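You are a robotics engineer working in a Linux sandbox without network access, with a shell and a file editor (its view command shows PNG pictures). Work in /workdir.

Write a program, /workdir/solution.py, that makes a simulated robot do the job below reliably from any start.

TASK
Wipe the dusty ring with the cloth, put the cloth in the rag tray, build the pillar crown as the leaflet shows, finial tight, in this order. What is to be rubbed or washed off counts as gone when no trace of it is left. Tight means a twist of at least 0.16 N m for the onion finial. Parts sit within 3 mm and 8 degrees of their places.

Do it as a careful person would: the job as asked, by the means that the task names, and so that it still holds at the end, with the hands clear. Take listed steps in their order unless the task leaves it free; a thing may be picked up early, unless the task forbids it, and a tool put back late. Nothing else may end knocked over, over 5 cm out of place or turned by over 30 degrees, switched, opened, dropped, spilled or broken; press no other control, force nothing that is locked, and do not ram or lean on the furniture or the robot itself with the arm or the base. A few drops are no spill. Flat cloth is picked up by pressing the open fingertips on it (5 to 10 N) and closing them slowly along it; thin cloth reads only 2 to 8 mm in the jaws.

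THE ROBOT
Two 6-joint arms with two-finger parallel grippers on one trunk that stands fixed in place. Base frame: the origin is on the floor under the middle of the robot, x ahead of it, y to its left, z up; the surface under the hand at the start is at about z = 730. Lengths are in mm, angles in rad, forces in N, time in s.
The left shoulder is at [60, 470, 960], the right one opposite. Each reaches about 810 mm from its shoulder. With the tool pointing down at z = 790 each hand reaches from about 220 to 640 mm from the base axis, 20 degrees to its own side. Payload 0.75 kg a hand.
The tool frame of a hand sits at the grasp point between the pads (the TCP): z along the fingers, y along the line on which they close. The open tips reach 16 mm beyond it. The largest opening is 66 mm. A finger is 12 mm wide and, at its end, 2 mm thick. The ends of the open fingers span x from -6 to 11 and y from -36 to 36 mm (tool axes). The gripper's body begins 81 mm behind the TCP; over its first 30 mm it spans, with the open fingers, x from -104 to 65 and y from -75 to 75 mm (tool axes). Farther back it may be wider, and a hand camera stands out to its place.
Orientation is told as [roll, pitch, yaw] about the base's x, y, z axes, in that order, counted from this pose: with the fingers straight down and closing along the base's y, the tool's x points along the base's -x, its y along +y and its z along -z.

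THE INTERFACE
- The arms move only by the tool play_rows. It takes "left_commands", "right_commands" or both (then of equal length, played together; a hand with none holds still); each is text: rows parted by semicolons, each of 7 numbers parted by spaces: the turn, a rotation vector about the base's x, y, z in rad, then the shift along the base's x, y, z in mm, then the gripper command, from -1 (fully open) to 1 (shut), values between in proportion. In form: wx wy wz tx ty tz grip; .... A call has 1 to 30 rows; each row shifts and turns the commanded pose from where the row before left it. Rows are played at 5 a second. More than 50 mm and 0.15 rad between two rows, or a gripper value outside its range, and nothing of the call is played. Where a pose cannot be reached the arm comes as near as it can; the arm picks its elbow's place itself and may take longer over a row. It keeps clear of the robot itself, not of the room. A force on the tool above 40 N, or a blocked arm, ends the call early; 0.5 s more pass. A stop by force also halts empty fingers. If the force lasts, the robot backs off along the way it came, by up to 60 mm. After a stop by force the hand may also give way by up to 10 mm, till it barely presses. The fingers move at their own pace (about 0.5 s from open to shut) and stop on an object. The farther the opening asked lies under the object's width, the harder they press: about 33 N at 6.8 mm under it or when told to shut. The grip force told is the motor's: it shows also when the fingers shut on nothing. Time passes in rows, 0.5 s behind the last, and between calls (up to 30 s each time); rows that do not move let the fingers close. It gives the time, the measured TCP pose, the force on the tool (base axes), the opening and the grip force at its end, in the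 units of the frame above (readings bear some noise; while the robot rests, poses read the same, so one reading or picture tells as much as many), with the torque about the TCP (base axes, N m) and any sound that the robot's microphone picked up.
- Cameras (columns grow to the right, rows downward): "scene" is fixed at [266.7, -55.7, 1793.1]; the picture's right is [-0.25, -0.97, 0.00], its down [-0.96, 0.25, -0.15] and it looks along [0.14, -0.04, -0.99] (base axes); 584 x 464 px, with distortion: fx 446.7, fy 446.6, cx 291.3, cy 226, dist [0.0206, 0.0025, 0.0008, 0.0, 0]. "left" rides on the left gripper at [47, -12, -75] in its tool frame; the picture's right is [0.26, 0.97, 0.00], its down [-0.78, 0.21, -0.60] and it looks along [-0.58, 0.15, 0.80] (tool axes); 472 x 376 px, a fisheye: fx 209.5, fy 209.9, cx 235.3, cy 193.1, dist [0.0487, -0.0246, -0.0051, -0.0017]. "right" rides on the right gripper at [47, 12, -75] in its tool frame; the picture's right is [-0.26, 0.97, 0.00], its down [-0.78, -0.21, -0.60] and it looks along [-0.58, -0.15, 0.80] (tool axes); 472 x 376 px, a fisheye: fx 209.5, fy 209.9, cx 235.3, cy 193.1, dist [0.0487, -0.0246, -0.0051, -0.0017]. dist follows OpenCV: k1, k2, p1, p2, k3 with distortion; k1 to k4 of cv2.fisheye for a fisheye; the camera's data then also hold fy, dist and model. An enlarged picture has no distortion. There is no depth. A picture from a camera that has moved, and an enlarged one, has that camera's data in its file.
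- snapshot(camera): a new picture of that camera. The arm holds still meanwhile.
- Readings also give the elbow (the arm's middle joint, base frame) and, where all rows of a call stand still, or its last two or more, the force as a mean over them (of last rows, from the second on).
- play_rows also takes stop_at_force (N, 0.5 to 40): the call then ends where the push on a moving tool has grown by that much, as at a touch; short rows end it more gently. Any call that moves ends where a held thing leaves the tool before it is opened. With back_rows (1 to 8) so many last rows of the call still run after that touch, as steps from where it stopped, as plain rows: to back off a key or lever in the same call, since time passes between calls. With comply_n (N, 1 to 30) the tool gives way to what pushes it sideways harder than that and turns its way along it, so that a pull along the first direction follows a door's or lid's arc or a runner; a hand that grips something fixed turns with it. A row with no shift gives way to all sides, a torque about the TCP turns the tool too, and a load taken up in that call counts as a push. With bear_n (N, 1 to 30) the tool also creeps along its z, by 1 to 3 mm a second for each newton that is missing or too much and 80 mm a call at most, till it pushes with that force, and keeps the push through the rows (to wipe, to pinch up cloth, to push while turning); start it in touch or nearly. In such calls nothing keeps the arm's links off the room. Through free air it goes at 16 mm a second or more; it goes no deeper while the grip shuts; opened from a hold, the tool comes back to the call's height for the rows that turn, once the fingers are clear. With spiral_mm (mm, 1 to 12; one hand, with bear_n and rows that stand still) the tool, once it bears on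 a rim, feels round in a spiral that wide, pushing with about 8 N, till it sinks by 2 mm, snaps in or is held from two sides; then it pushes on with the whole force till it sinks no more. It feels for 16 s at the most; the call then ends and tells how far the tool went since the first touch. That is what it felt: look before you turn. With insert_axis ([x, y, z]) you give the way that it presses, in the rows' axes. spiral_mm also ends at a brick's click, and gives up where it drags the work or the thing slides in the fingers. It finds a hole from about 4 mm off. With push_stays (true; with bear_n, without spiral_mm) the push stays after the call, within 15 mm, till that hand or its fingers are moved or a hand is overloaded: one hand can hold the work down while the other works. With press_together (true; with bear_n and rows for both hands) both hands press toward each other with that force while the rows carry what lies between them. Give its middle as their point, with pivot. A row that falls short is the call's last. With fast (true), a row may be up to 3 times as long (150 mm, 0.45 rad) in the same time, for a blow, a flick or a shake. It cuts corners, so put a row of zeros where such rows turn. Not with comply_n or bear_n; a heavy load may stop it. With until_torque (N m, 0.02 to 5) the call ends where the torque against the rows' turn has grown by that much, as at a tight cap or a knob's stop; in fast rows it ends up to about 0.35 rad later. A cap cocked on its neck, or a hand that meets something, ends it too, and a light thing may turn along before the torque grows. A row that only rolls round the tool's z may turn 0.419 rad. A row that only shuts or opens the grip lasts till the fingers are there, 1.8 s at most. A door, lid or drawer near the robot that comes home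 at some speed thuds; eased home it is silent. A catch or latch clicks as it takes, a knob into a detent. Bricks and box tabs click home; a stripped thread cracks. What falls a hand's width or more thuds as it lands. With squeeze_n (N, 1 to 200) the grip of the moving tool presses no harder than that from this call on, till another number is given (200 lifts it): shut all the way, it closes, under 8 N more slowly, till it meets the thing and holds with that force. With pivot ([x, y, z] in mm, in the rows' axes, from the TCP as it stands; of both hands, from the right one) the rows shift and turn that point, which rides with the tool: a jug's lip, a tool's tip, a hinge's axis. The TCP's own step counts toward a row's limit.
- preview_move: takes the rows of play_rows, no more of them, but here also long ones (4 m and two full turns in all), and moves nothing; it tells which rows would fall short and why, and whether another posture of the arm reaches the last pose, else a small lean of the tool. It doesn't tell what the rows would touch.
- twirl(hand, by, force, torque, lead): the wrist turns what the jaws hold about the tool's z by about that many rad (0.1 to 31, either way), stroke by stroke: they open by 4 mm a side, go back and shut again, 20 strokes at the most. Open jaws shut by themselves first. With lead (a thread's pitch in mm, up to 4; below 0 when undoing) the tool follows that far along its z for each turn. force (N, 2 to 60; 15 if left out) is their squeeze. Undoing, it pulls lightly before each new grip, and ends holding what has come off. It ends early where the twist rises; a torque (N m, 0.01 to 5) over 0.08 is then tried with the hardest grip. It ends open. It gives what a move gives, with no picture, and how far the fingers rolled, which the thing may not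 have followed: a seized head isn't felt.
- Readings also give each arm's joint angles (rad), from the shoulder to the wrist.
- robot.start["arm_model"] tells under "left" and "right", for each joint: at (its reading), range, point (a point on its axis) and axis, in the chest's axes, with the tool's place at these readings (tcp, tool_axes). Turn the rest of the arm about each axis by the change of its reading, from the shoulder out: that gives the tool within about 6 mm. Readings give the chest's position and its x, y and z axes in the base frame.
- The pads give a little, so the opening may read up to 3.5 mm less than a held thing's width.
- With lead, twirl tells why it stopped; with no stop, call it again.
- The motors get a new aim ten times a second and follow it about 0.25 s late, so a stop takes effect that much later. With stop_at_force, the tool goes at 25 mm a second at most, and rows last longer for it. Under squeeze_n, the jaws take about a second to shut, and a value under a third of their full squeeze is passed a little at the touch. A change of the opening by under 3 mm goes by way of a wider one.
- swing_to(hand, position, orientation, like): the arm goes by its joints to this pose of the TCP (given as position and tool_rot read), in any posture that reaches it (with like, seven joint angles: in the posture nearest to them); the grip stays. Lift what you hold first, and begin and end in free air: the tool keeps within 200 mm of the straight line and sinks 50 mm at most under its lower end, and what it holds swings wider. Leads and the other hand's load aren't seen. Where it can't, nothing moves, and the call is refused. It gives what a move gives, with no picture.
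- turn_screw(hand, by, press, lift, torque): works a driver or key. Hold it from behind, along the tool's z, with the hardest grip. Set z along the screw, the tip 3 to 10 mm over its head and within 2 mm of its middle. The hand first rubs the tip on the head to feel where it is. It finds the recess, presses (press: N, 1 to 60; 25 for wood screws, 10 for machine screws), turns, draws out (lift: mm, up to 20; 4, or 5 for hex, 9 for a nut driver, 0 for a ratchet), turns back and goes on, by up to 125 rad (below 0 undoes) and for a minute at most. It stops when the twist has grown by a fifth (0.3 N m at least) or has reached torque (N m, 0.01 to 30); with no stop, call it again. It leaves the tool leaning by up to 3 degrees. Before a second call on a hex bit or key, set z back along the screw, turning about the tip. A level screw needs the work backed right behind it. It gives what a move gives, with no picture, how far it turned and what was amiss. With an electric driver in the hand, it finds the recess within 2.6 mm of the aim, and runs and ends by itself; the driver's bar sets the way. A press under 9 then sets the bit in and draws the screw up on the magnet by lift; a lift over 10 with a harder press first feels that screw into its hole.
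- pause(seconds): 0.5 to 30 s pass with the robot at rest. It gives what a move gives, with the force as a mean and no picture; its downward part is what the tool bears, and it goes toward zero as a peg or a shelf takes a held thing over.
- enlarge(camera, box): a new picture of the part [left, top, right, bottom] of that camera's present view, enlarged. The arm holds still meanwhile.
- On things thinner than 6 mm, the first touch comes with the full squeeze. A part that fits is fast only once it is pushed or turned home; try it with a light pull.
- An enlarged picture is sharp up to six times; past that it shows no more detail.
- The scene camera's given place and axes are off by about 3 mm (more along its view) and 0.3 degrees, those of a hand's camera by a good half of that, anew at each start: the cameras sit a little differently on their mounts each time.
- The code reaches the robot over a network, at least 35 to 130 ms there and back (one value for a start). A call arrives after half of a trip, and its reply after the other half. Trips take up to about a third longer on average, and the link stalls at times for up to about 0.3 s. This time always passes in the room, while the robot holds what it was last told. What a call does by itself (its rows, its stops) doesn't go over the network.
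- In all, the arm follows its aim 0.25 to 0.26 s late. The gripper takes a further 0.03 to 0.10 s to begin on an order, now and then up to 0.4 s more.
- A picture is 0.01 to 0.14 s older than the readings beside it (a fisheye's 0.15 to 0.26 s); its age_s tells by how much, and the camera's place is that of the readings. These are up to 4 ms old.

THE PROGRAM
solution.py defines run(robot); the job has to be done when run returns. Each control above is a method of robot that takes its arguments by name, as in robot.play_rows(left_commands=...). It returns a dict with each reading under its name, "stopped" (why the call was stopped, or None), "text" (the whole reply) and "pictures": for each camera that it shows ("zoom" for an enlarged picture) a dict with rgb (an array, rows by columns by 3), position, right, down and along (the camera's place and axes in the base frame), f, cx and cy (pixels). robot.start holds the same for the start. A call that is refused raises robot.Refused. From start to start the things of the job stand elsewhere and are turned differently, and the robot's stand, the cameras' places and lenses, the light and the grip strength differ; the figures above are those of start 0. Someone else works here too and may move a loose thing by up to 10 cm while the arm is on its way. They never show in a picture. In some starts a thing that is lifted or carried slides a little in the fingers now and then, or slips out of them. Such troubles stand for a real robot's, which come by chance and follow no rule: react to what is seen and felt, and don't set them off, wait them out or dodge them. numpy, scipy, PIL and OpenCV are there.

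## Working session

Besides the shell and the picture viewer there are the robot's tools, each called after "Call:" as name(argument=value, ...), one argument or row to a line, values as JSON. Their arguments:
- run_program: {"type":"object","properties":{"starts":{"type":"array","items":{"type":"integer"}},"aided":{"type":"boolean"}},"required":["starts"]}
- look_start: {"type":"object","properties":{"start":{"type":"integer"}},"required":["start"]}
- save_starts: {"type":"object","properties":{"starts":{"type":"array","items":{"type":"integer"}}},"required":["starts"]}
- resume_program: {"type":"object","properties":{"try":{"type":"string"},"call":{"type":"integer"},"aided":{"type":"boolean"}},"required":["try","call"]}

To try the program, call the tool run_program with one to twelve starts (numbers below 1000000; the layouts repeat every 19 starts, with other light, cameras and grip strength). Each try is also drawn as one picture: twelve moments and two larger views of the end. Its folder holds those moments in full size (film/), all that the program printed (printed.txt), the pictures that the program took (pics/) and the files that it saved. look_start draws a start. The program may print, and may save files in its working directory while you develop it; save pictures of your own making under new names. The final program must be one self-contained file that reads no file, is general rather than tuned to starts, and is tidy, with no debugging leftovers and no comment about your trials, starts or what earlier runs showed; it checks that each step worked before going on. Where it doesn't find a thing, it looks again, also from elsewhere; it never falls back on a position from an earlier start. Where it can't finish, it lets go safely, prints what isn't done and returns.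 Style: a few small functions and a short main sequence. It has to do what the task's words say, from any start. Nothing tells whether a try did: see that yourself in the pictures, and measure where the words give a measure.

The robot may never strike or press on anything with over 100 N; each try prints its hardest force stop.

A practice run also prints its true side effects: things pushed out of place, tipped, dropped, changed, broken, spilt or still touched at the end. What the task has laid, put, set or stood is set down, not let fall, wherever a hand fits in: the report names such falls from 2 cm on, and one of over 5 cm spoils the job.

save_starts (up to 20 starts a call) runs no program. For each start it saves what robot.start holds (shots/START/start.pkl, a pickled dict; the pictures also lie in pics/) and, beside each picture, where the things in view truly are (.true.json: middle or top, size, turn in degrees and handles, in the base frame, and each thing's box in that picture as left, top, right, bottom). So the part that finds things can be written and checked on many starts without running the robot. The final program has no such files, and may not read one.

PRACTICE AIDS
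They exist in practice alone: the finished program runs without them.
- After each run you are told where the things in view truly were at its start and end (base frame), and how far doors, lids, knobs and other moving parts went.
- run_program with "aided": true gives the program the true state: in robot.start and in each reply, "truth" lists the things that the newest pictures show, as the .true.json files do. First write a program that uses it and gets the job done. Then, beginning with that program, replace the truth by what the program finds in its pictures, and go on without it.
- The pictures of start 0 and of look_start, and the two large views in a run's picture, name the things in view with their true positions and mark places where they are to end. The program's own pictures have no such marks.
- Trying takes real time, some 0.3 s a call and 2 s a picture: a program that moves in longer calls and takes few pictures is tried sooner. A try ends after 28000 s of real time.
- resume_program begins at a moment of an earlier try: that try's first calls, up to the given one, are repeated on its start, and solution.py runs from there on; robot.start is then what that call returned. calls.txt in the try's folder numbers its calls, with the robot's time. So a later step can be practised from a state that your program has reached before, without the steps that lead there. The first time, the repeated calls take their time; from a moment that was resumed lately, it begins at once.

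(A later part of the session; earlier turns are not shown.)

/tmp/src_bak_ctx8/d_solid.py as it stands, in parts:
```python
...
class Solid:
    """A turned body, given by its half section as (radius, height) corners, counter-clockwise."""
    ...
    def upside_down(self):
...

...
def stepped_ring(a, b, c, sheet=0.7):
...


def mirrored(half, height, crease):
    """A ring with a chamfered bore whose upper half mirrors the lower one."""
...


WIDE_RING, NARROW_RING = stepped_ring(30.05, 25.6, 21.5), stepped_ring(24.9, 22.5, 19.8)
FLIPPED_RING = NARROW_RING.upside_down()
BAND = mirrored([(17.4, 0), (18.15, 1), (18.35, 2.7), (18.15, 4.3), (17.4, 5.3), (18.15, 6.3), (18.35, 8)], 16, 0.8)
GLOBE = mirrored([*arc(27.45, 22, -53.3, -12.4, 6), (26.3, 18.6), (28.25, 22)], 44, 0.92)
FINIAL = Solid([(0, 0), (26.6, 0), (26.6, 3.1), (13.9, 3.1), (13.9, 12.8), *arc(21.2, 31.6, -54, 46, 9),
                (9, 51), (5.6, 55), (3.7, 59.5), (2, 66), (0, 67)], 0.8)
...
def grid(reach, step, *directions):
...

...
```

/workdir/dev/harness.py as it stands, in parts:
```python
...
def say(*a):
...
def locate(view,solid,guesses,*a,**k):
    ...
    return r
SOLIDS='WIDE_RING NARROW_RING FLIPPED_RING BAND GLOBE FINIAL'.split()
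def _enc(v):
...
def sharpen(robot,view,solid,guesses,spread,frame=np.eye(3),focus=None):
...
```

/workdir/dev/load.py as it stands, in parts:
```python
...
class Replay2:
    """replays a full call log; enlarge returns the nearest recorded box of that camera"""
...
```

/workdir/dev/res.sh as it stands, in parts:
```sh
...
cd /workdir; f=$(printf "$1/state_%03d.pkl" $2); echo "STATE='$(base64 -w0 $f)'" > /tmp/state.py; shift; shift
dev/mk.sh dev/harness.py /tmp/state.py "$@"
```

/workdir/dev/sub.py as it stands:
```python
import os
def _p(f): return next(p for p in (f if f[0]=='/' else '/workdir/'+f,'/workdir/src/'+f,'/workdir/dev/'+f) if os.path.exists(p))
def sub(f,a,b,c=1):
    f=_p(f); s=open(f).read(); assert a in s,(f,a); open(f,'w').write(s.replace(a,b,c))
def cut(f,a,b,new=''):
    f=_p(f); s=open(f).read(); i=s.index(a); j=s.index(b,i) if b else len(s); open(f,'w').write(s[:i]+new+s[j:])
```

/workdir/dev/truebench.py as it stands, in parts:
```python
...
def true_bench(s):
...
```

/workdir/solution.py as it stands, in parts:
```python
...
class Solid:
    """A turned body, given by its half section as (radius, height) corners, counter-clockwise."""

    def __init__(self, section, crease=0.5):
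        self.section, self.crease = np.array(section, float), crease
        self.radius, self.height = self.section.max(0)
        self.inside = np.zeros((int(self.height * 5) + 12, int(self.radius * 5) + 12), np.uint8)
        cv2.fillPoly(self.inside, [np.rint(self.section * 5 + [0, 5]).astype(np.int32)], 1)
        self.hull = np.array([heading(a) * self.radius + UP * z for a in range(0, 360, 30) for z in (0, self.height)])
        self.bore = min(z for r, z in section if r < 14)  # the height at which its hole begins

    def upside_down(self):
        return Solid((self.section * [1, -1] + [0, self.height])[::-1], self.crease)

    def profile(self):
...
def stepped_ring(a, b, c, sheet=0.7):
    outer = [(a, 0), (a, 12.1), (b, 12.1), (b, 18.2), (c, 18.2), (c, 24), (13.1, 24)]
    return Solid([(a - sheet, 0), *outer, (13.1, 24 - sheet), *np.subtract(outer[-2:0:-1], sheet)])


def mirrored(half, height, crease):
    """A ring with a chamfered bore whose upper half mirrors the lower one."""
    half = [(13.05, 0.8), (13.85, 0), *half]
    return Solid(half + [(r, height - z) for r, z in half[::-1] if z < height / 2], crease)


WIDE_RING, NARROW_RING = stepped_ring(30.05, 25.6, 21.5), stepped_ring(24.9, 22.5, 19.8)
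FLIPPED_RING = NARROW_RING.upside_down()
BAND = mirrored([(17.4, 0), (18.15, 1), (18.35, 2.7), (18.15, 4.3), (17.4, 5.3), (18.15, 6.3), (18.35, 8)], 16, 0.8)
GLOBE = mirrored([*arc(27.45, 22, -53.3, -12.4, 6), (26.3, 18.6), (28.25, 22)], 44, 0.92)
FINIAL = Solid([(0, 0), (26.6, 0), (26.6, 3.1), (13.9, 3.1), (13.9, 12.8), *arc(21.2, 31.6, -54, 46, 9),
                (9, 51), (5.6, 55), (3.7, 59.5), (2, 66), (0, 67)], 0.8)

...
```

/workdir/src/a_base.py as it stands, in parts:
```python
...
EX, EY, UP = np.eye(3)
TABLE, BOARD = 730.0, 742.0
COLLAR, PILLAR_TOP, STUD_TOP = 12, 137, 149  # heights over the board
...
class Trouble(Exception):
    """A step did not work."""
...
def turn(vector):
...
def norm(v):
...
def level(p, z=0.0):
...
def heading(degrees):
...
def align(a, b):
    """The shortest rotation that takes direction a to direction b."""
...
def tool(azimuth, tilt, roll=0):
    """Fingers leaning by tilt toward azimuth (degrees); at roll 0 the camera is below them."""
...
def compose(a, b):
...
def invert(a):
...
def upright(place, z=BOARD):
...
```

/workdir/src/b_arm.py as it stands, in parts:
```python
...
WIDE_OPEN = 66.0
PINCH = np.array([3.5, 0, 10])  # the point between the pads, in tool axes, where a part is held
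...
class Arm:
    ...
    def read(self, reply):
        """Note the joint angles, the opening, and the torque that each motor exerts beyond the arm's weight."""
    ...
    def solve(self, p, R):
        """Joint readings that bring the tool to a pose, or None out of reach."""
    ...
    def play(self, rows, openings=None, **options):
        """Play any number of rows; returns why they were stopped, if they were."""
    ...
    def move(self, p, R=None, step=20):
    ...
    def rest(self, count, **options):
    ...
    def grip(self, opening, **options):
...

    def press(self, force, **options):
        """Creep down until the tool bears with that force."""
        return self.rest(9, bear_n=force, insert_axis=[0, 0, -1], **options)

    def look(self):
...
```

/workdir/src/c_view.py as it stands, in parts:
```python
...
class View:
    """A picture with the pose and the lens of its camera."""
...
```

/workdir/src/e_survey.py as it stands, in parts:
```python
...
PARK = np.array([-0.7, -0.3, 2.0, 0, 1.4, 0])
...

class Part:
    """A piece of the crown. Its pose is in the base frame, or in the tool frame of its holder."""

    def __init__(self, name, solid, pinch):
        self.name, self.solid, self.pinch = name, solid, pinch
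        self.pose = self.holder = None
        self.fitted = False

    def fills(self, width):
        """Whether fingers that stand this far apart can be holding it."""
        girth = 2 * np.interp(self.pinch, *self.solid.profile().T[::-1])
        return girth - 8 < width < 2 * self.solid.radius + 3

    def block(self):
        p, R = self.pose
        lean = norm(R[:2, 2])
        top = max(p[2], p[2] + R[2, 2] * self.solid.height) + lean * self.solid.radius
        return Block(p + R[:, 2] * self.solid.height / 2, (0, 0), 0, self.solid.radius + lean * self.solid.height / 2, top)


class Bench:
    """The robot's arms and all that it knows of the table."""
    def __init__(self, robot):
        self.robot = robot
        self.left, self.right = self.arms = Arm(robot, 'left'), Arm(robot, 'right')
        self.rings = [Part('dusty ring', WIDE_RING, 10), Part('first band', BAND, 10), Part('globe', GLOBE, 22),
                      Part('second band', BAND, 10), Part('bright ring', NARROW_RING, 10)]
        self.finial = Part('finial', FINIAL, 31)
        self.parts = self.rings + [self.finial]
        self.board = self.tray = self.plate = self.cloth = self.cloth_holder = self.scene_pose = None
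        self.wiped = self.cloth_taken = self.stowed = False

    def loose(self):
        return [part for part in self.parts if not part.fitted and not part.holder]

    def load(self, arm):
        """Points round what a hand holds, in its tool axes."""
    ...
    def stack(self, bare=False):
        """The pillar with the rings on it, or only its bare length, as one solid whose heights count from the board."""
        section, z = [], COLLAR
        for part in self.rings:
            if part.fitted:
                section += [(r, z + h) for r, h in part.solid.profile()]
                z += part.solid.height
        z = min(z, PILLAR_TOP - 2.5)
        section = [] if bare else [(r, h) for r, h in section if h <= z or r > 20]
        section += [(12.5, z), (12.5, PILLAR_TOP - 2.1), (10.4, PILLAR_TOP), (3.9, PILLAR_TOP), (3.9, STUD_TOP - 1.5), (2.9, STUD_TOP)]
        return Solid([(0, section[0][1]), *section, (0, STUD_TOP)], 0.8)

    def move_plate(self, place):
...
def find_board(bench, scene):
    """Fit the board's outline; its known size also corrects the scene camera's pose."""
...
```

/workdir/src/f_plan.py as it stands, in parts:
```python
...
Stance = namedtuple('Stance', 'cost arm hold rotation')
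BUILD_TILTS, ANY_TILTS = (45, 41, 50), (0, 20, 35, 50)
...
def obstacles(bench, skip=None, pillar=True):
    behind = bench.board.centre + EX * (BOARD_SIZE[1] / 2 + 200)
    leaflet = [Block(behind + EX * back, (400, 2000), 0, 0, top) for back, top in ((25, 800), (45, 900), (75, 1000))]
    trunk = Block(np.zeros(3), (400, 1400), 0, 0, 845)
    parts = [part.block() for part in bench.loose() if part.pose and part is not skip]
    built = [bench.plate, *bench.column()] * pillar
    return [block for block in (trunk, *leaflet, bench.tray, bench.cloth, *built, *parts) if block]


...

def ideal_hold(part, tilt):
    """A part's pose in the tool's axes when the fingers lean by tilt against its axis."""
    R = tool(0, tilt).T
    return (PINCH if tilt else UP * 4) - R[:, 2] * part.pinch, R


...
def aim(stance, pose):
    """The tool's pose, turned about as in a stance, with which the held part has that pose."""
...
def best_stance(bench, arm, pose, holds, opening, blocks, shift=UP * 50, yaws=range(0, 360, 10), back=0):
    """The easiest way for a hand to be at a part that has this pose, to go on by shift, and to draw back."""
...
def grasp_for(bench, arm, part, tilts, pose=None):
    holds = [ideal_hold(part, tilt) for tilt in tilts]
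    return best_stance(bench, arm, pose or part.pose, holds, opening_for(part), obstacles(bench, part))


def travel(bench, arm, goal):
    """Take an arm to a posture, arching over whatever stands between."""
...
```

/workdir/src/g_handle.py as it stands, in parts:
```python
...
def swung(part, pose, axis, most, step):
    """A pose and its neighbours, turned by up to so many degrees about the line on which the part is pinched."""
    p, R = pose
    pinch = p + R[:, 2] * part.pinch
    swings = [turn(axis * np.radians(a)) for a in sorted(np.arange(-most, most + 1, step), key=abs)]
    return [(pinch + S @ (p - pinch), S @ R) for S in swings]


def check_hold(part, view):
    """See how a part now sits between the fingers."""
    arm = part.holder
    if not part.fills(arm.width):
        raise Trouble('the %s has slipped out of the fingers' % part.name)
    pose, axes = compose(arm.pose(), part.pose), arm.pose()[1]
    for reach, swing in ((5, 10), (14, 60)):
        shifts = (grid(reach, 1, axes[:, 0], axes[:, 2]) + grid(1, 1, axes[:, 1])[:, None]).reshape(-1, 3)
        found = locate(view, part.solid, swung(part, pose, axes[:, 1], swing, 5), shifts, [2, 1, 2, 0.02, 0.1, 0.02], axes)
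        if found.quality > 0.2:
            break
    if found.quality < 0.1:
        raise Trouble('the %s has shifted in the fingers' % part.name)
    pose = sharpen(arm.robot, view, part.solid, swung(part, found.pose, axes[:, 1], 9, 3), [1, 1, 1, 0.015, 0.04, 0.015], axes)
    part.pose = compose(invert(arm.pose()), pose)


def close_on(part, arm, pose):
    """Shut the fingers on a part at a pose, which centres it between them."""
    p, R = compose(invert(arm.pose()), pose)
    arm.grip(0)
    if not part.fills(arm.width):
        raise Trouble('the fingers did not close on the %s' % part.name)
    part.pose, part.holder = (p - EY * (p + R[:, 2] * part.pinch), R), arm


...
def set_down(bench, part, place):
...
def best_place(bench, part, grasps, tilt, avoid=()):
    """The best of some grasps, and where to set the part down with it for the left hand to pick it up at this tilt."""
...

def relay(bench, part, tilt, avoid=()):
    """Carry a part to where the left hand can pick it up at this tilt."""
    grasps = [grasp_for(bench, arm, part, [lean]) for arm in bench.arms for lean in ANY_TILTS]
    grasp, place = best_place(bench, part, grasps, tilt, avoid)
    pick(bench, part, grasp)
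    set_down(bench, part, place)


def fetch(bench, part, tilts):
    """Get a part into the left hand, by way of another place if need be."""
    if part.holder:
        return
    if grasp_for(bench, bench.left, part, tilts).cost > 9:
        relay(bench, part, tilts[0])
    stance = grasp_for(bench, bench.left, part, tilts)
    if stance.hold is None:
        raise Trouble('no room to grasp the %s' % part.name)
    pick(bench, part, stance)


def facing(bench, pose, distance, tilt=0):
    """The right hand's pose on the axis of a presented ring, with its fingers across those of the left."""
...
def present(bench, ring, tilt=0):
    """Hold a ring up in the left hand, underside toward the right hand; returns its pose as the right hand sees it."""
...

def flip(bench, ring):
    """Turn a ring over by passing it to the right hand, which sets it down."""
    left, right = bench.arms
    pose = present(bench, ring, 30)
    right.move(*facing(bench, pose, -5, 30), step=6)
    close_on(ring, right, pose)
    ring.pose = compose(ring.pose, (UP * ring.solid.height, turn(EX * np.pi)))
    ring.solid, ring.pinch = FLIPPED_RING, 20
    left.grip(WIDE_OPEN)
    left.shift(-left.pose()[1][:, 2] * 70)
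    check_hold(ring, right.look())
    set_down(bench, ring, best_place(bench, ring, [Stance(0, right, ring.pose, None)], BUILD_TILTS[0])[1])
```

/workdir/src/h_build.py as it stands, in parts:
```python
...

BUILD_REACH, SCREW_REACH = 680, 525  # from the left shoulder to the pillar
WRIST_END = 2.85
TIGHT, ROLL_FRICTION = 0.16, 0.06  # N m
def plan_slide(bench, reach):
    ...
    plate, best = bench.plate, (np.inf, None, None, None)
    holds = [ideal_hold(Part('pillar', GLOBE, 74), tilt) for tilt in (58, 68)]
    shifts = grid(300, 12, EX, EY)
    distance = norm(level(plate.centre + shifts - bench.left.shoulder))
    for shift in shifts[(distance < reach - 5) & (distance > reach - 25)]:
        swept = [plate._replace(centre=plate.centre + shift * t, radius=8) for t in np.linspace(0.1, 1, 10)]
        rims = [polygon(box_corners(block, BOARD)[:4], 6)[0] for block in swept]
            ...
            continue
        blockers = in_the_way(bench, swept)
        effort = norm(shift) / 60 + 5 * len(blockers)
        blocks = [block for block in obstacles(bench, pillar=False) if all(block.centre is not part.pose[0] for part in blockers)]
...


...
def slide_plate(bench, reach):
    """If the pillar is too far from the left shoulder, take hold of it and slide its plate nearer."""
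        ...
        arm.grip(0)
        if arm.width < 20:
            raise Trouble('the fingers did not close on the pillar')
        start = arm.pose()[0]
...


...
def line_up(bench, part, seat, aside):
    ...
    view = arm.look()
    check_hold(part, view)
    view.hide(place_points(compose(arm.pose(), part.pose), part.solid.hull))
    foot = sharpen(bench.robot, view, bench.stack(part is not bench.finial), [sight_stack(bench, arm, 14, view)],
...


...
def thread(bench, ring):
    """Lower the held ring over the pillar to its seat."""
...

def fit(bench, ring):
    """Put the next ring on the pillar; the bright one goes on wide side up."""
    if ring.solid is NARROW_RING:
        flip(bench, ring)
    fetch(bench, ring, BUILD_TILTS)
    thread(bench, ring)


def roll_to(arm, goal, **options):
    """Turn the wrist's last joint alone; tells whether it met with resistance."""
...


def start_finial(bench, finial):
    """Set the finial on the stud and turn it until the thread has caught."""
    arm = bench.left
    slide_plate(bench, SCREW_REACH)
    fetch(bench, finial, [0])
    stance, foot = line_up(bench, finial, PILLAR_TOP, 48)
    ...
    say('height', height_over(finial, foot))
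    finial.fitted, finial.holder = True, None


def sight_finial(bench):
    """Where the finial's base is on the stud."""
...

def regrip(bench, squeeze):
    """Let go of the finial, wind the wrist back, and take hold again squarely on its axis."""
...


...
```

View /tmp/a.png

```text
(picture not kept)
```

```bash
cd /workdir; ls -la src; cp -r src /tmp/src_bak_ctx8; ls runs/028_start14/pics | tail -8; python3 dev/sheet.py /tmp/a.png 3 0.8 runs/028_start14/film/{06,07,08,09,10,11}_*.png; sed -n 1,60p runs/030_start14/log.txt | cut -c1-200
```

```text
total 92
drwxr-xr-x 2 agent agent  4096 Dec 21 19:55 .
drwxr-xr-x 8 agent agent  4096 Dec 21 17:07 ..
-rw-r--r-- 1 agent agent  2222 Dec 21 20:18 a_base.py
-rw-r--r-- 1 agent agent  8829 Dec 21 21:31 b_arm.py
-rw-r--r-- 1 agent agent  7075 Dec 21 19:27 c_view.py
-rw-r--r-- 1 agent agent  6686 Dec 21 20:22 d_solid.py
-rw-r--r-- 1 agent agent 14228 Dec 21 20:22 e_survey.py
-rw-r--r-- 1 agent agent  4871 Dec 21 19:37 f_plan.py
-rw-r--r-- 1 agent agent  7789 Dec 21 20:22 g_handle.py
-rw-r--r-- 1 agent agent  8382 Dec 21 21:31 h_build.py
-rw-r--r-- 1 agent agent  3146 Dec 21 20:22 i_cloth.py
-rw-r--r-- 1 agent agent  1120 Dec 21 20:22 j_main.py
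116_zoom.json
116_zoom.png
118_left.json
118_left.png
119_zoom.json
119_zoom.png
129_left.json
129_left.png
  62   148 move r [376.9 -18.  941.1] err [-2.4  0.8 -1.3] calls 1 F [-11.3 -11.8   1.9] w 2.5
  63   154 after [377.8 -13.9 930.5] [14.4 11.9 -0.1] [377.3   1.  922.7] [-2.   1.2  0.1] 59.0 2.5
  64   156 move r [ 376.9 -108.3 1030.4] err [-3.6 -1.4  8.2] calls 1 F [13.6 10.9 -0.1] w 2.5
  67   159 move r [376.9 -18.  941.1] err [ 0.1 -1.7  1.3] calls 1 F [-11.  -12.6   1.1] w 2.5
  68   166 after [379.4 -16.7 930.8] [14.6 12.2 -1.8] [377.8   1.  922.5] [-1.9  0.8 -1.1] 59.0 2.5
  69   168 move r [ 376.9 -108.3 1030.4] err [-3.4 -0.4 10.4] calls 1 F [13.  10.2 -0.5] w 2.5
  72   170 move r [376.9 -18.  941.1] err [ 0.  -1.9  2.5] calls 1 F [-11.2 -12.3   1.6] w 2.5
  73   177 after [381.6 -16.2 929.9] [14.3 13.  -0.3] [378.6   1.6 922.1] [-1.3  1.  -0.7] 59.0 2.5
  74   179 move r [ 376.9 -108.3 1030.4] err [-4.  -2.4 11.1] calls 1 F [14.1 11.2  0.8] w 2.5
  76   179 end; real 216 s
```

View /tmp/a.png

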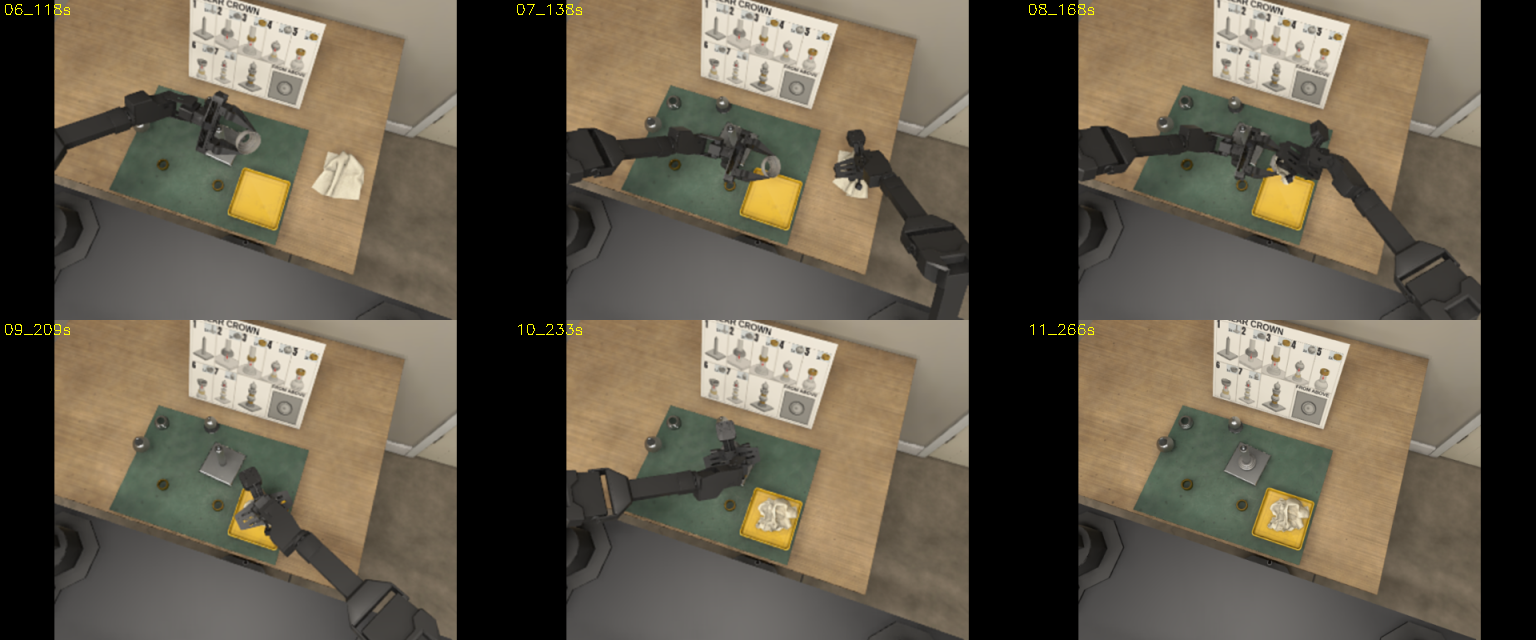

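```bash
cd /workdir; cat dev/truebench.py; cat > /tmp/t2.py <<'E'
exec(open('/workdir/dev/truebench.py').read().split("if __name__")[0])
b=true_bench(4)
for p in b.parts: p.pose=None
for D in (500,530,560,590,620,650,680):
    b.move_plate(b.left.shoulder+heading(-45)*D); out=[]
    for seat,part in ((12,b.rings[0]),(52,b.rings[2]),(112,b.rings[3])):
        s=best_stance(b,b.left,upright(b.plate.centre,BOARD+seat),[ideal_hold(part,45)],60,obstacles(b,pillar=False)[:4],UP*(165-seat))
        q=b.left.solve(*aim(s,upright(b.plate.centre,BOARD+seat))); q2=b.left.solve(*aim(s,upright(b.plate.centre,BOARD+165)))
        out.append('%.1f %s %s'%(s.cost,q[2:5],q2[2:5]))
    print(D,*out,sep=' | ')
for s in range(19):
    b=true_bench(s); print(s,round(norm(level(b.plate.centre-b.left.shoulder))),end='; ')
E
python3 /tmp/t2.py; grep -n "thread\|press\|seat\|TROUB\|STOP" runs/033_start3/log.txt | cut -c1-200 | head -30
```

```text
exec(open('/workdir/dev/load.py').read())
import time
def true_bench(s):
    b=Bench(Fake(s)); T=truth_at(s); g=lambda n:[t for t in T if n in t['name']]
    B={}
    for k in [s]+[x for x in range(300,360) if x%19==s]:
        for c in ['scene','left','right']:
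            for th in json.load(open(f'shots/{k}/pics/000_{c}.true.json'))['things']:
                if 'centre' in th: B.setdefault(th['name'],{})[tuple(th['centre'])]=th
    g=lambda n:[t for k in B if n in k for t in B[k].values()]
    yaw=lambda t:np.radians(t.get('turn',t.get('yaw_deg',t.get('turn_deg',0))))
    t=g('board')[0]; b.board=Block(level(t['centre']),BOARD_SIZE,np.pi/2,0,BOARD)
    t=g('tray')[0]; b.tray=Block(level(t['centre']),TRAY_SIZE,yaw(t),0,767)
    t=g('plate')[0]; b.plate=Block(level(t['centre']),PLATE_SIZE,yaw(t),0,752)
    t=g('cloth')[0]; b.cloth=Block(level(t['centre']),(170,170),0,0,770)
    for p,t in zip(b.parts,[g('dusty')[0],g('band')[0],g('globe')[0],g('band')[-1],g('bright')[0],g('finial')[0]]): p.pose=upright(t['centre'])
    return b
if __name__=='__main__':
  print(truth_at(0)[0])
  for s in range(19):
    b=true_bench(s); o=[]; t0=time.time()
    for p in b.rings:
        st=grasp_for(b,b.left,p,BUILD_TILTS); o.append('%4.1f'%st.cost)
        if p is b.rings[4]: o.append('R%4.1f'%grasp_for(b,b.right,p,BUILD_TILTS).cost)
        seat=b.stack_height()
        blocks = [block for block in obstacles(b,p) if norm(level(block.centre - b.plate.centre)) > 5]
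        st=best_stance(b,b.left,upright(b.plate.centre,BOARD+seat),[st.hold or ideal_hold(p,45)],opening_for(p),blocks,164-seat); o.append('(%4.1f)'%st.cost)
        p.fitted=True; p.pose=upright(b.plate.centre,BOARD+seat)
    print(s,round(norm(level(b.plate.centre-b.left.shoulder))),*o,'fin R %.1f'%grasp_for(b,b.right,b.finial,ANY_TILTS).cost,round(time.time()-t0,1))
500 | 1.8 [ 1.34 -0.82  1.24] [ 1.28 -0.77  1.47] | 1.7 [ 1.35 -0.8   1.31] [ 1.26 -0.77  1.49] | 1.6 [1.48 0.85 1.23] [1.43 0.82 1.31]
530 | 1.8 [ 1.31 -0.89  1.14] [ 1.25 -0.81  1.35] | 1.7 [ 1.47 -0.95  1.04] [ 1.39 -0.84  1.21] | 1.5 [ 1.46 -0.9   1.1 ] [ 1.41 -0.85  1.19]
560 | 1.8 [ 1.29 -0.95  1.02] [ 1.23 -0.83  1.23] | 1.7 [ 1.45 -0.99  0.91] [ 1.37 -0.85  1.07] | 1.5 [ 1.43 -0.93  0.97] [ 1.38 -0.87  1.05]
590 | 1.8 [ 1.4  -1.11  0.72] [ 1.34 -0.85  0.91] | 1.6 [ 1.41 -1.02  0.77] [ 1.33 -0.83  0.93] | 1.3 [ 1.5  -0.97  0.65] [ 1.46 -0.84  0.74]
620 | 1.8 [1.34 1.11 0.58] [1.28 0.78 0.78] | 1.4 [1.35 0.99 0.63] [1.27 0.76 0.8 ] | 1.1 [ 1.34 -0.89  0.69] [ 1.28 -0.78  0.78]
650 | 2.6 [ 1.25 -1.02  0.45] [ 1.19 -0.64  0.67] | 1.7 [ 1.27 -0.88  0.51] [ 1.17 -0.62  0.7 ] | 1.4 [1.25 0.76 0.57] [1.19 0.64 0.67]
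680 | 4.6 [1.12 0.74 0.35] [1.05 0.41 0.62] | 3.3 [1.14 0.6  0.42] [1.03 0.39 0.65] | 2.7 [1.16 0.2  0.41] [1.1  0.15 0.54]
0 666; 1 661; 2 587; 3 807; 4 590; 5 573; 6 659; 7 762; 8 597; 9 749; 10 741; 11 701; 12 652; 13 628; 14 526; 15 654; 16 695; 17 650; 18 593; 21:  64   149   thread dusty ring
29:  72   164     press 5 {} went [  0.   -0.6 -24.5] F [ 2.5 -3.1  5.3] w 58.3 []
31:  74   169     press 7 {} went [  1.   -1.3 -11.1] F [-15.2  17.6  14.5] w 58.3 []
32:  74   169     seat -1.4362475140536617
44:  86   187   thread first band
52:  94   202     press 5 {} went [ 1.3 -1.5 -8.4] F [ 1.6 -4.3  9.6] w 35.0 []
53:  95   211     STOP stopped in row 9 (left hand): it sank and bears again, or is held from two sides; the commanded pose is now the measured one
54:  95   211     press 6 {'spiral_mm': 4} went [ 3.   0.5 -5.8] F [ 3.5 -4.4  0.5] w 34.9 ['the left tool went since the first touch: [3.1, 0.5, -5.5]']
55:  96   213     press 11 {} went [ 2.9 -2.6  0. ] F [-1.2 -0.3 13.8] w 34.9 []
56:  96   213     TROUBLE the first band does not go on
57:  96   213   TROUBLE the first band does not go on
62: 112   228   thread first band
70: 121   263     press 5 {} went [ 0.7 -1.7 -3. ] F [-7.7  9.2 10.1] w 34.8 []
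71: 122   269     STOP stopped in row 9 (left hand): it sank and bears again, or is held from two sides; the commanded pose is now the measured one
72: 122   269     press 6 {'spiral_mm': 4} went [ -3.4   2.  -17.8] F [ 2.8 -2.3  1.6] w 34.8 ['the left tool went since the first touch: [-3.6, 2.2, -17.7]']
73: 123   271     press 11 {} went [  0.7  -0.2 -15.9] F [-6.7  9.  10. ] w 34.8 []
75: 125   276     press 7 {} went [  0.4  -0.8 -11.2] F [-12.7  15.5  13.5] w 34.8 []
76: 125   276     seat 1.989332132781783
88: 137   293   thread globe
96: 145   309     press 5 {} went [ 1.3 -1.4 -9.4] F [-4.2  2.5  8.5] w 53.0 []
97: 146   319     STOP stopped in row 9 (left hand): it sank and bears again, or is held from two sides; the commanded pose is now the measured one
98: 146   319     press 6 {'spiral_mm': 4} went [  1.5  -2.2 -13. ] F [-6.7  6.4 -0.9] w 53.0 ['the left tool went since the first touch: [1.5, -2.3, -12.9]']
99: 147   322     press 11 {} went [ 2.4 -2.8 -1.8] F [-5.1  4.5 11.9] w 52.8 []
101: 149   327     press 7 {} went [-0.5  0.5  0.1] F [-0.1 -1.6 11.1] w 48.3 []
102: 149   327     seat 49.550276337899845
103: 149   327     TROUBLE the globe sticks on the pillar
104: 149   327   TROUBLE the globe sticks on the pillar
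109: 168   357   thread globe
111: 170   371     TROUBLE the globe has shifted in the fingers
112: 170   371   TROUBLE the globe has shifted in the fingers
```

```bash
cd /workdir; cat > /tmp/ed1.py <<'E'
import sys; sys.path.insert(0,'/workdir/dev')
from sub import *
# ---- solids carry their pinch height
sub('d_solid.py','''    def __init__(self, section, crease=0.5):
        self.section, self.crease = np.array(section, float), crease
''','''    def __init__(self, section, pinch, crease):
        self.section, self.pinch, self.crease = np.array(section, float), pinch, crease
''')
sub('d_solid.py','''    """A turned body, given by its half section as (radius, height) corners, counter-clockwise."""
''','''    """A turned body: its half section as counter-clockwise (radius, height) corners, and the height to pinch it at.

    A corner shows as a rim where the cosine between its two faces is under crease.
    """
''')
sub('d_solid.py','''    def upside_down(self):
        return Solid((self.section * [1, -1] + [0, self.height])[::-1], self.crease)
''','''    def upside_down(self):
        return Solid((self.section * [1, -1] + [0, self.height])[::-1], self.height - 4, self.crease)
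''')
sub('d_solid.py',"*np.subtract(outer[-2:0:-1], sheet)])","*np.subtract(outer[-2:0:-1], sheet)], 10, 0.5)")
sub('d_solid.py','def mirrored(half, height, crease):','def mirrored(half, height, pinch, crease):')
sub('d_solid.py','if z < height / 2], crease)','if z < height / 2], pinch, crease)')
sub('d_solid.py','FLIPPED_RING = NARROW_RING.upside_down()\n','')
sub('d_solid.py','(18.35, 8)], 16, 0.8)','(18.35, 8)], 16, 10, 0.8)')
sub('d_solid.py','(28.25, 22)], 44, 0.92)','(28.25, 22)], 44, 22, 0.92)')
sub('d_solid.py','(0, 67)], 0.8)','(0, 67)], 31, 0.8)')
sub('d_solid.py',"WIDE_RING, NARROW_RING = stepped_ring(30.05, 25.6, 21.5), stepped_ring(24.9, 22.5, 19.8)\n","WIDE_RING, NARROW_RING = stepped_ring(30.05, 25.6, 21.5), stepped_ring(24.9, 22.5, 19.8)\nWIDE_CUP, NARROW_CUP = WIDE_RING.upside_down(), NARROW_RING.upside_down()\n")
# ---- parts
cut('e_survey.py','class Part:','    def block(self):','''class Part:
    """A piece of the crown. Its pose is in the base frame, or in the tool frame of its holder."""

    def __init__(self, name, *shapes):
        self.name, self.shapes = name, shapes  # the way up that the leaflet shows, then the other
        self.solid = shapes[0]  # the way up that it is
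        self.pose = self.holder = None
        self.fitted = False

''')
sub('e_survey.py','''        self.rings = [Part('dusty ring', WIDE_RING, 10), Part('first band', BAND, 10), Part('globe', GLOBE, 22),
                      Part('second band', BAND, 10), Part('bright ring', NARROW_RING, 10)]
        self.finial = Part('finial', FINIAL, 31)
''','''        self.rings = [Part('dusty ring', WIDE_RING, WIDE_CUP), Part('first band', BAND), Part('globe', GLOBE),
                      Part('second band', BAND), Part('bright ring', NARROW_CUP, NARROW_RING)]
        self.rings[-1].solid = NARROW_RING
        self.finial = Part('finial', FINIAL)
''')
sub('e_survey.py','''        self.board = self.tray = self.plate = self.cloth = self.cloth_holder = self.scene_pose = None
        self.wiped = self.cloth_taken = self.stowed = False

    def loose(self):
        return [part for part in self.parts if not part.fitted and not part.holder]
''','''        self.board = self.tray = self.plate = self.cloth = self.cloth_holder = self.cloth_home = self.scene_pose = None
        self.wiped = self.stowed = False

    def loose(self):
        return [part for part in self.parts if part.pose and not part.holder]

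    def missing(self):
        return [part for part in self.parts if not part.pose and not part.fitted]
''')
sub('e_survey.py','(0, STUD_TOP)], 0.8)','(0, STUD_TOP)], 0, 0.8)')
sub('f_plan.py',"for part in bench.loose() if part.pose and part is not skip]","for part in bench.loose() if part is not skip]")
sub('f_plan.py','''def ideal_hold(part, tilt):
    """A part's pose in the tool's axes when the fingers lean by tilt against its axis."""
    R = tool(0, tilt).T
    return (PINCH if tilt else UP * 4) - R[:, 2] * part.pinch, R
''','''def ideal_hold(pinch, tilt):
    """The pose, in the tool's axes, of a part pinched at that height by fingers that lean by tilt against its axis."""
    R = tool(0, tilt).T
    return (PINCH if tilt else UP * 4) - R[:, 2] * pinch, R
''')
sub('f_plan.py','holds = [ideal_hold(part, tilt) for tilt in tilts]','holds = [ideal_hold(part.solid.pinch, tilt) for tilt in tilts]')
sub('g_handle.py','pinch = p + R[:, 2] * part.pinch','pinch = p + R[:, 2] * part.solid.pinch')
sub('g_handle.py','(p + R[:, 2] * part.pinch), R), arm','(p + R[:, 2] * part.solid.pinch), R), arm')
sub('b_arm.py','''    def press(self, force, **options):
        """Creep down until the tool bears with that force."""
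        return self.rest(9, bear_n=force''','''    def grips(self):
        return self.width > 20

    def press(self, force, count=9, **options):
        """Creep down until the tool bears with that force."""
        return self.rest(count, bear_n=force''')
cut('g_handle.py','def check_hold','def close_on','''def check_hold(part, view):
    """See how a part now sits between the fingers; tells whether it could be made out."""
    arm = part.holder
    if not arm.grips():
        raise Trouble('the %s has slipped out of the fingers' % part.name)
    pose, axes = compose(arm.pose(), part.pose), arm.pose()[1]
    for reach, swing in ((5, 10), (14, 60)):
        shifts = (grid(reach, 1, axes[:, 0], axes[:, 2]) + grid(1, 1, axes[:, 1])[:, None]).reshape(-1, 3)
        found = locate(view, part.solid, swung(part, pose, axes[:, 1], swing, 5), shifts, [2, 1, 2, 0.02, 0.1, 0.02], axes)
        if found.quality > 0.2:
            break
    if found.quality > 0.1:
        pose = sharpen(arm.robot, view, part.solid, swung(part, found.pose, axes[:, 1], 9, 3), [1, 1, 1, 0.015, 0.04, 0.015], axes)
        part.pose = compose(invert(arm.pose()), pose)
    return found.quality > 0.1


''')
sub('g_handle.py','''    if not part.fills(arm.width):
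        raise Trouble('the fingers did not close''','''    if not arm.grips():
        raise Trouble('the fingers did not close''')
sub('g_handle.py','''    if part.holder:
        return
''','''    if part.holder:
        return
    if not part.pose:
        raise Trouble('the %s is not in sight' % part.name)
''')
cut('g_handle.py','def flip',None,'''def flip(bench, ring):
    """If a ring stands the wrong way up, turn it over by passing it to the right hand, which sets it down."""
    left, right = bench.arms
    if ring.solid is ring.shapes[0]:
        return
    pose = present(bench, ring, 30)
    right.move(*facing(bench, pose, -5, 30), step=6)
    close_on(ring, right, pose)
    ring.solid, ring.pose = ring.shapes[0], compose(ring.pose, (UP * ring.solid.height, turn(EX * np.pi)))
    left.grip(WIDE_OPEN)
    left.shift(-left.pose()[1][:, 2] * 70)
    check_hold(ring, right.look())
    put_aside(bench, ring)


''')
sub('g_handle.py','''def relay(bench''','''def put_aside(bench, part):
    """Set a held part down where the left hand can pick it up."""
    tilt = 0 if part is bench.finial else BUILD_TILTS[0]
    set_down(bench, part, best_place(bench, part, [Stance(0, part.holder, part.pose, None)], tilt)[1])


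def relay(bench''')
# ---- building
sub('h_build.py','BUILD_REACH, SCREW_REACH = 680, 525','BUILD_REACH, SCREW_REACH = 665, 525')
sub('h_build.py',"holds = [ideal_hold(Part('pillar', GLOBE, 74), tilt) for tilt in (58, 68)]","holds = [ideal_hold(74, tilt) for tilt in (58, 68)]")
sub('h_build.py','''    shifts = grid(300, 12, EX, EY)
    distance = norm(level(plate.centre + shifts - bench.left.shoulder))
    for shift in shifts[(distance < reach - 5) & (distance > reach - 25)]:
''','''    for shift in sorted(grid(312, 12, EX, EY), key=norm):
        distance = norm(level(plate.centre + shift - bench.left.shoulder))
        if not SCREW_REACH - 25 < distance < reach - 5:
            continue
''')
sub('h_build.py','effort = norm(shift) / 60 + 5 * len(blockers)','effort = norm(shift) / 60 + 5 * len(blockers) + 3 * (distance > SCREW_REACH) + max(distance - 620, 0) / 12')
sub('h_build.py',"        if arm.width < 20:\n","        if not arm.grips():\n")
sub('h_build.py','''    check_hold(part, view)
    view.hide''','''    if not check_hold(part, view):
        raise Trouble('the %s has shifted in the fingers' % part.name)
    view.hide''')
cut('h_build.py','def fit(','def roll_to','''def fit(bench, ring):
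    """Put the next ring on the pillar."""
    slide_plate(bench, BUILD_REACH)
    flip(bench, ring)
    fetch(bench, ring, BUILD_TILTS)
    thread(bench, ring)


''')
sub('h_build.py',"    finial.fitted, finial.holder = True, None\n","    finial.fitted, finial.holder, finial.pose = True, None, None\n")
cut('h_build.py','def regrip',None,'''def regrip(bench, squeeze, height):
    """Let go of the finial, wind the wrist back, and take hold again squarely on its axis."""
    arm = bench.left
    arm.grip(WIDE_OPEN)
    arm.swing(np.r_[arm.q[:5], WRIST_END])
    R = arm.pose()[1]
    arm.move(sight_finial(bench) + UP * height, align(R[:, 2], -UP) @ R, step=3)
    arm.grip(0, squeeze_n=squeeze)
    if not arm.grips():
        raise Trouble('the fingers did not close on the finial')


def cinch(bench):
    """Bear on the finial's flange, so that the plate stays put, and turn in small steps; returns the twist reached."""
    arm, twists = bench.left, [0, 0]
    regrip(bench, 4, 28)
    arm.press(10, 15)
    arm.grip(0, squeeze_n=200)
    while len(twists) < 26 and twists[-1] < 2.3 * TIGHT and np.mean(twists[-2:]) < 1.6 * TIGHT:
        arm.play(np.outer([1, 0, 0], [0, 0, -0.04, 0, 0, 0]), bear_n=10)
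        twists.append(-arm.effort[5] - ROLL_FRICTION)
        say('cinch', '%.3f %.3f' % (arm.q[5], -arm.effort[5]), arm.pose()[0], arm.width)
    return np.mean(twists[-2:])


def tighten(bench):
    """Screw the finial home, stroke by stroke."""
    arm = bench.left
    for _ in range(12):
        regrip(bench, 10, 33)
        met = roll_to(arm, -WRIST_END, until_torque=0.08)
        say('rolled', met, '%.3f %.3f' % (arm.q[5], -arm.effort[5]), arm.pose()[0], arm.width)
        if met and cinch(bench) > 1.2 * TIGHT:
            arm.grip(WIDE_OPEN)
            return arm.shift(UP * 60)
    raise Trouble('the finial does not get tight')


def crown(bench, finial):
    """Put the finial on, unless it is on already, and tighten it."""
    slide_plate(bench, SCREW_REACH)
    if finial.fitted:
        base = level(bench.plate.centre, BOARD + PILLAR_TOP)
        stance = best_stance(bench, bench.left, (base, np.eye(3)), [ideal_hold(56, 0)], WIDE_OPEN, obstacles(bench, pillar=False))
        bench.left.opening = WIDE_OPEN
        travel(bench, bench.left, bench.left.solve(base + UP * 60, stance.rotation))
    else:
        start_finial(bench, finial)
    tighten(bench)


''')
sub('h_build.py','''    arm = bench.left
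    slide_plate(bench, SCREW_REACH)
    fetch(bench, finial, [0])''','''    arm = bench.left
    fetch(bench, finial, [0])''')
sub('harness.py',"'WIDE_RING NARROW_RING FLIPPED_RING BAND GLOBE FINIAL'","'WIDE_RING NARROW_RING WIDE_CUP NARROW_CUP BAND GLOBE FINIAL'")
E
python3 /tmp/ed1.py; cat > /tmp/t3.py <<'E'
exec(open('/workdir/dev/load.py').read())
# colour statistics in hand-camera overview maps
import glob
for d in sorted(glob.glob('runs/024_*'))[:12]+sorted(glob.glob('runs/033_*')):
    s=int(d.split('start')[1]); R=Replay2(d); b=Bench(R); find_board(b,View(R.start['pictures']['scene']))
    try:
        b.right.swing(PARK)
    except Exception as e: print(d,'ERR',e); continue
    print(d,len(R.log),[l[0] for l in R.log[:5]])
E
python3 /tmp/t3.py 2>&1 | tail -20; ls runs | head -200 | tr '\n' ' '
```

```text
runs/024_start190 41 ['play_rows', 'play_rows', 'snapshot', 'play_rows', 'snapshot']
runs/024_start192 40 ['play_rows', 'play_rows', 'snapshot', 'play_rows', 'snapshot']
runs/024_start193 39 ['play_rows', 'play_rows', 'snapshot', 'play_rows', 'snapshot']
runs/024_start197 41 ['play_rows', 'play_rows', 'snapshot', 'play_rows', 'snapshot']
runs/024_start205 48 ['play_rows', 'play_rows', 'snapshot', 'play_rows', 'snapshot']
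runs/024_start320 41 ['play_rows', 'play_rows', 'snapshot', 'play_rows', 'snapshot']
runs/033_start14 233 ['play_rows', 'play_rows', 'snapshot', 'play_rows', 'snapshot']
runs/033_start3 231 ['play_rows', 'play_rows', 'snapshot', 'play_rows', 'snapshot']
runs/033_start4 301 ['play_rows', 'play_rows', 'snapshot', 'play_rows', 'snapshot']
002_start2 003_start2 004_start2 005_start3 006_start14 007_start7 008_start11 009_start11 010_start11 011_start11 012_start21 012_start22 012_start24 012_start25 012_start26 012_start34 013_start14 014_start0 015_start0 016_start23 016_start4 016_start42 017_start100 017_start101 017_start102 017_start104 017_start105 017_start109 017_start110 017_start111 017_start95 017_start96 017_start97 017_start98 018_start4 019_start4 020_start190 020_start191 020_start192 020_start193 020_start194 020_start195 020_start196 020_start197 020_start198 020_start205 020_start206 020_start208 024_start190 024_start192 024_start193 024_start197 024_start205 024_start320 025_start190 025_start192 025_start194 026_start190 026_start194 027_start190 028_start14 028_start3 028_start4 029_start14 030_start14 031_start14 031_start3 031_start4 032_start14 032_start3 032_start4 033_start14 033_start3 033_start4 034_start4 035_start14 035_start4 035_start5 036_start14 036_start4 036_start5 037_start14 037_start4 037_start5 038_start14 038_start4 038_start5 
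```

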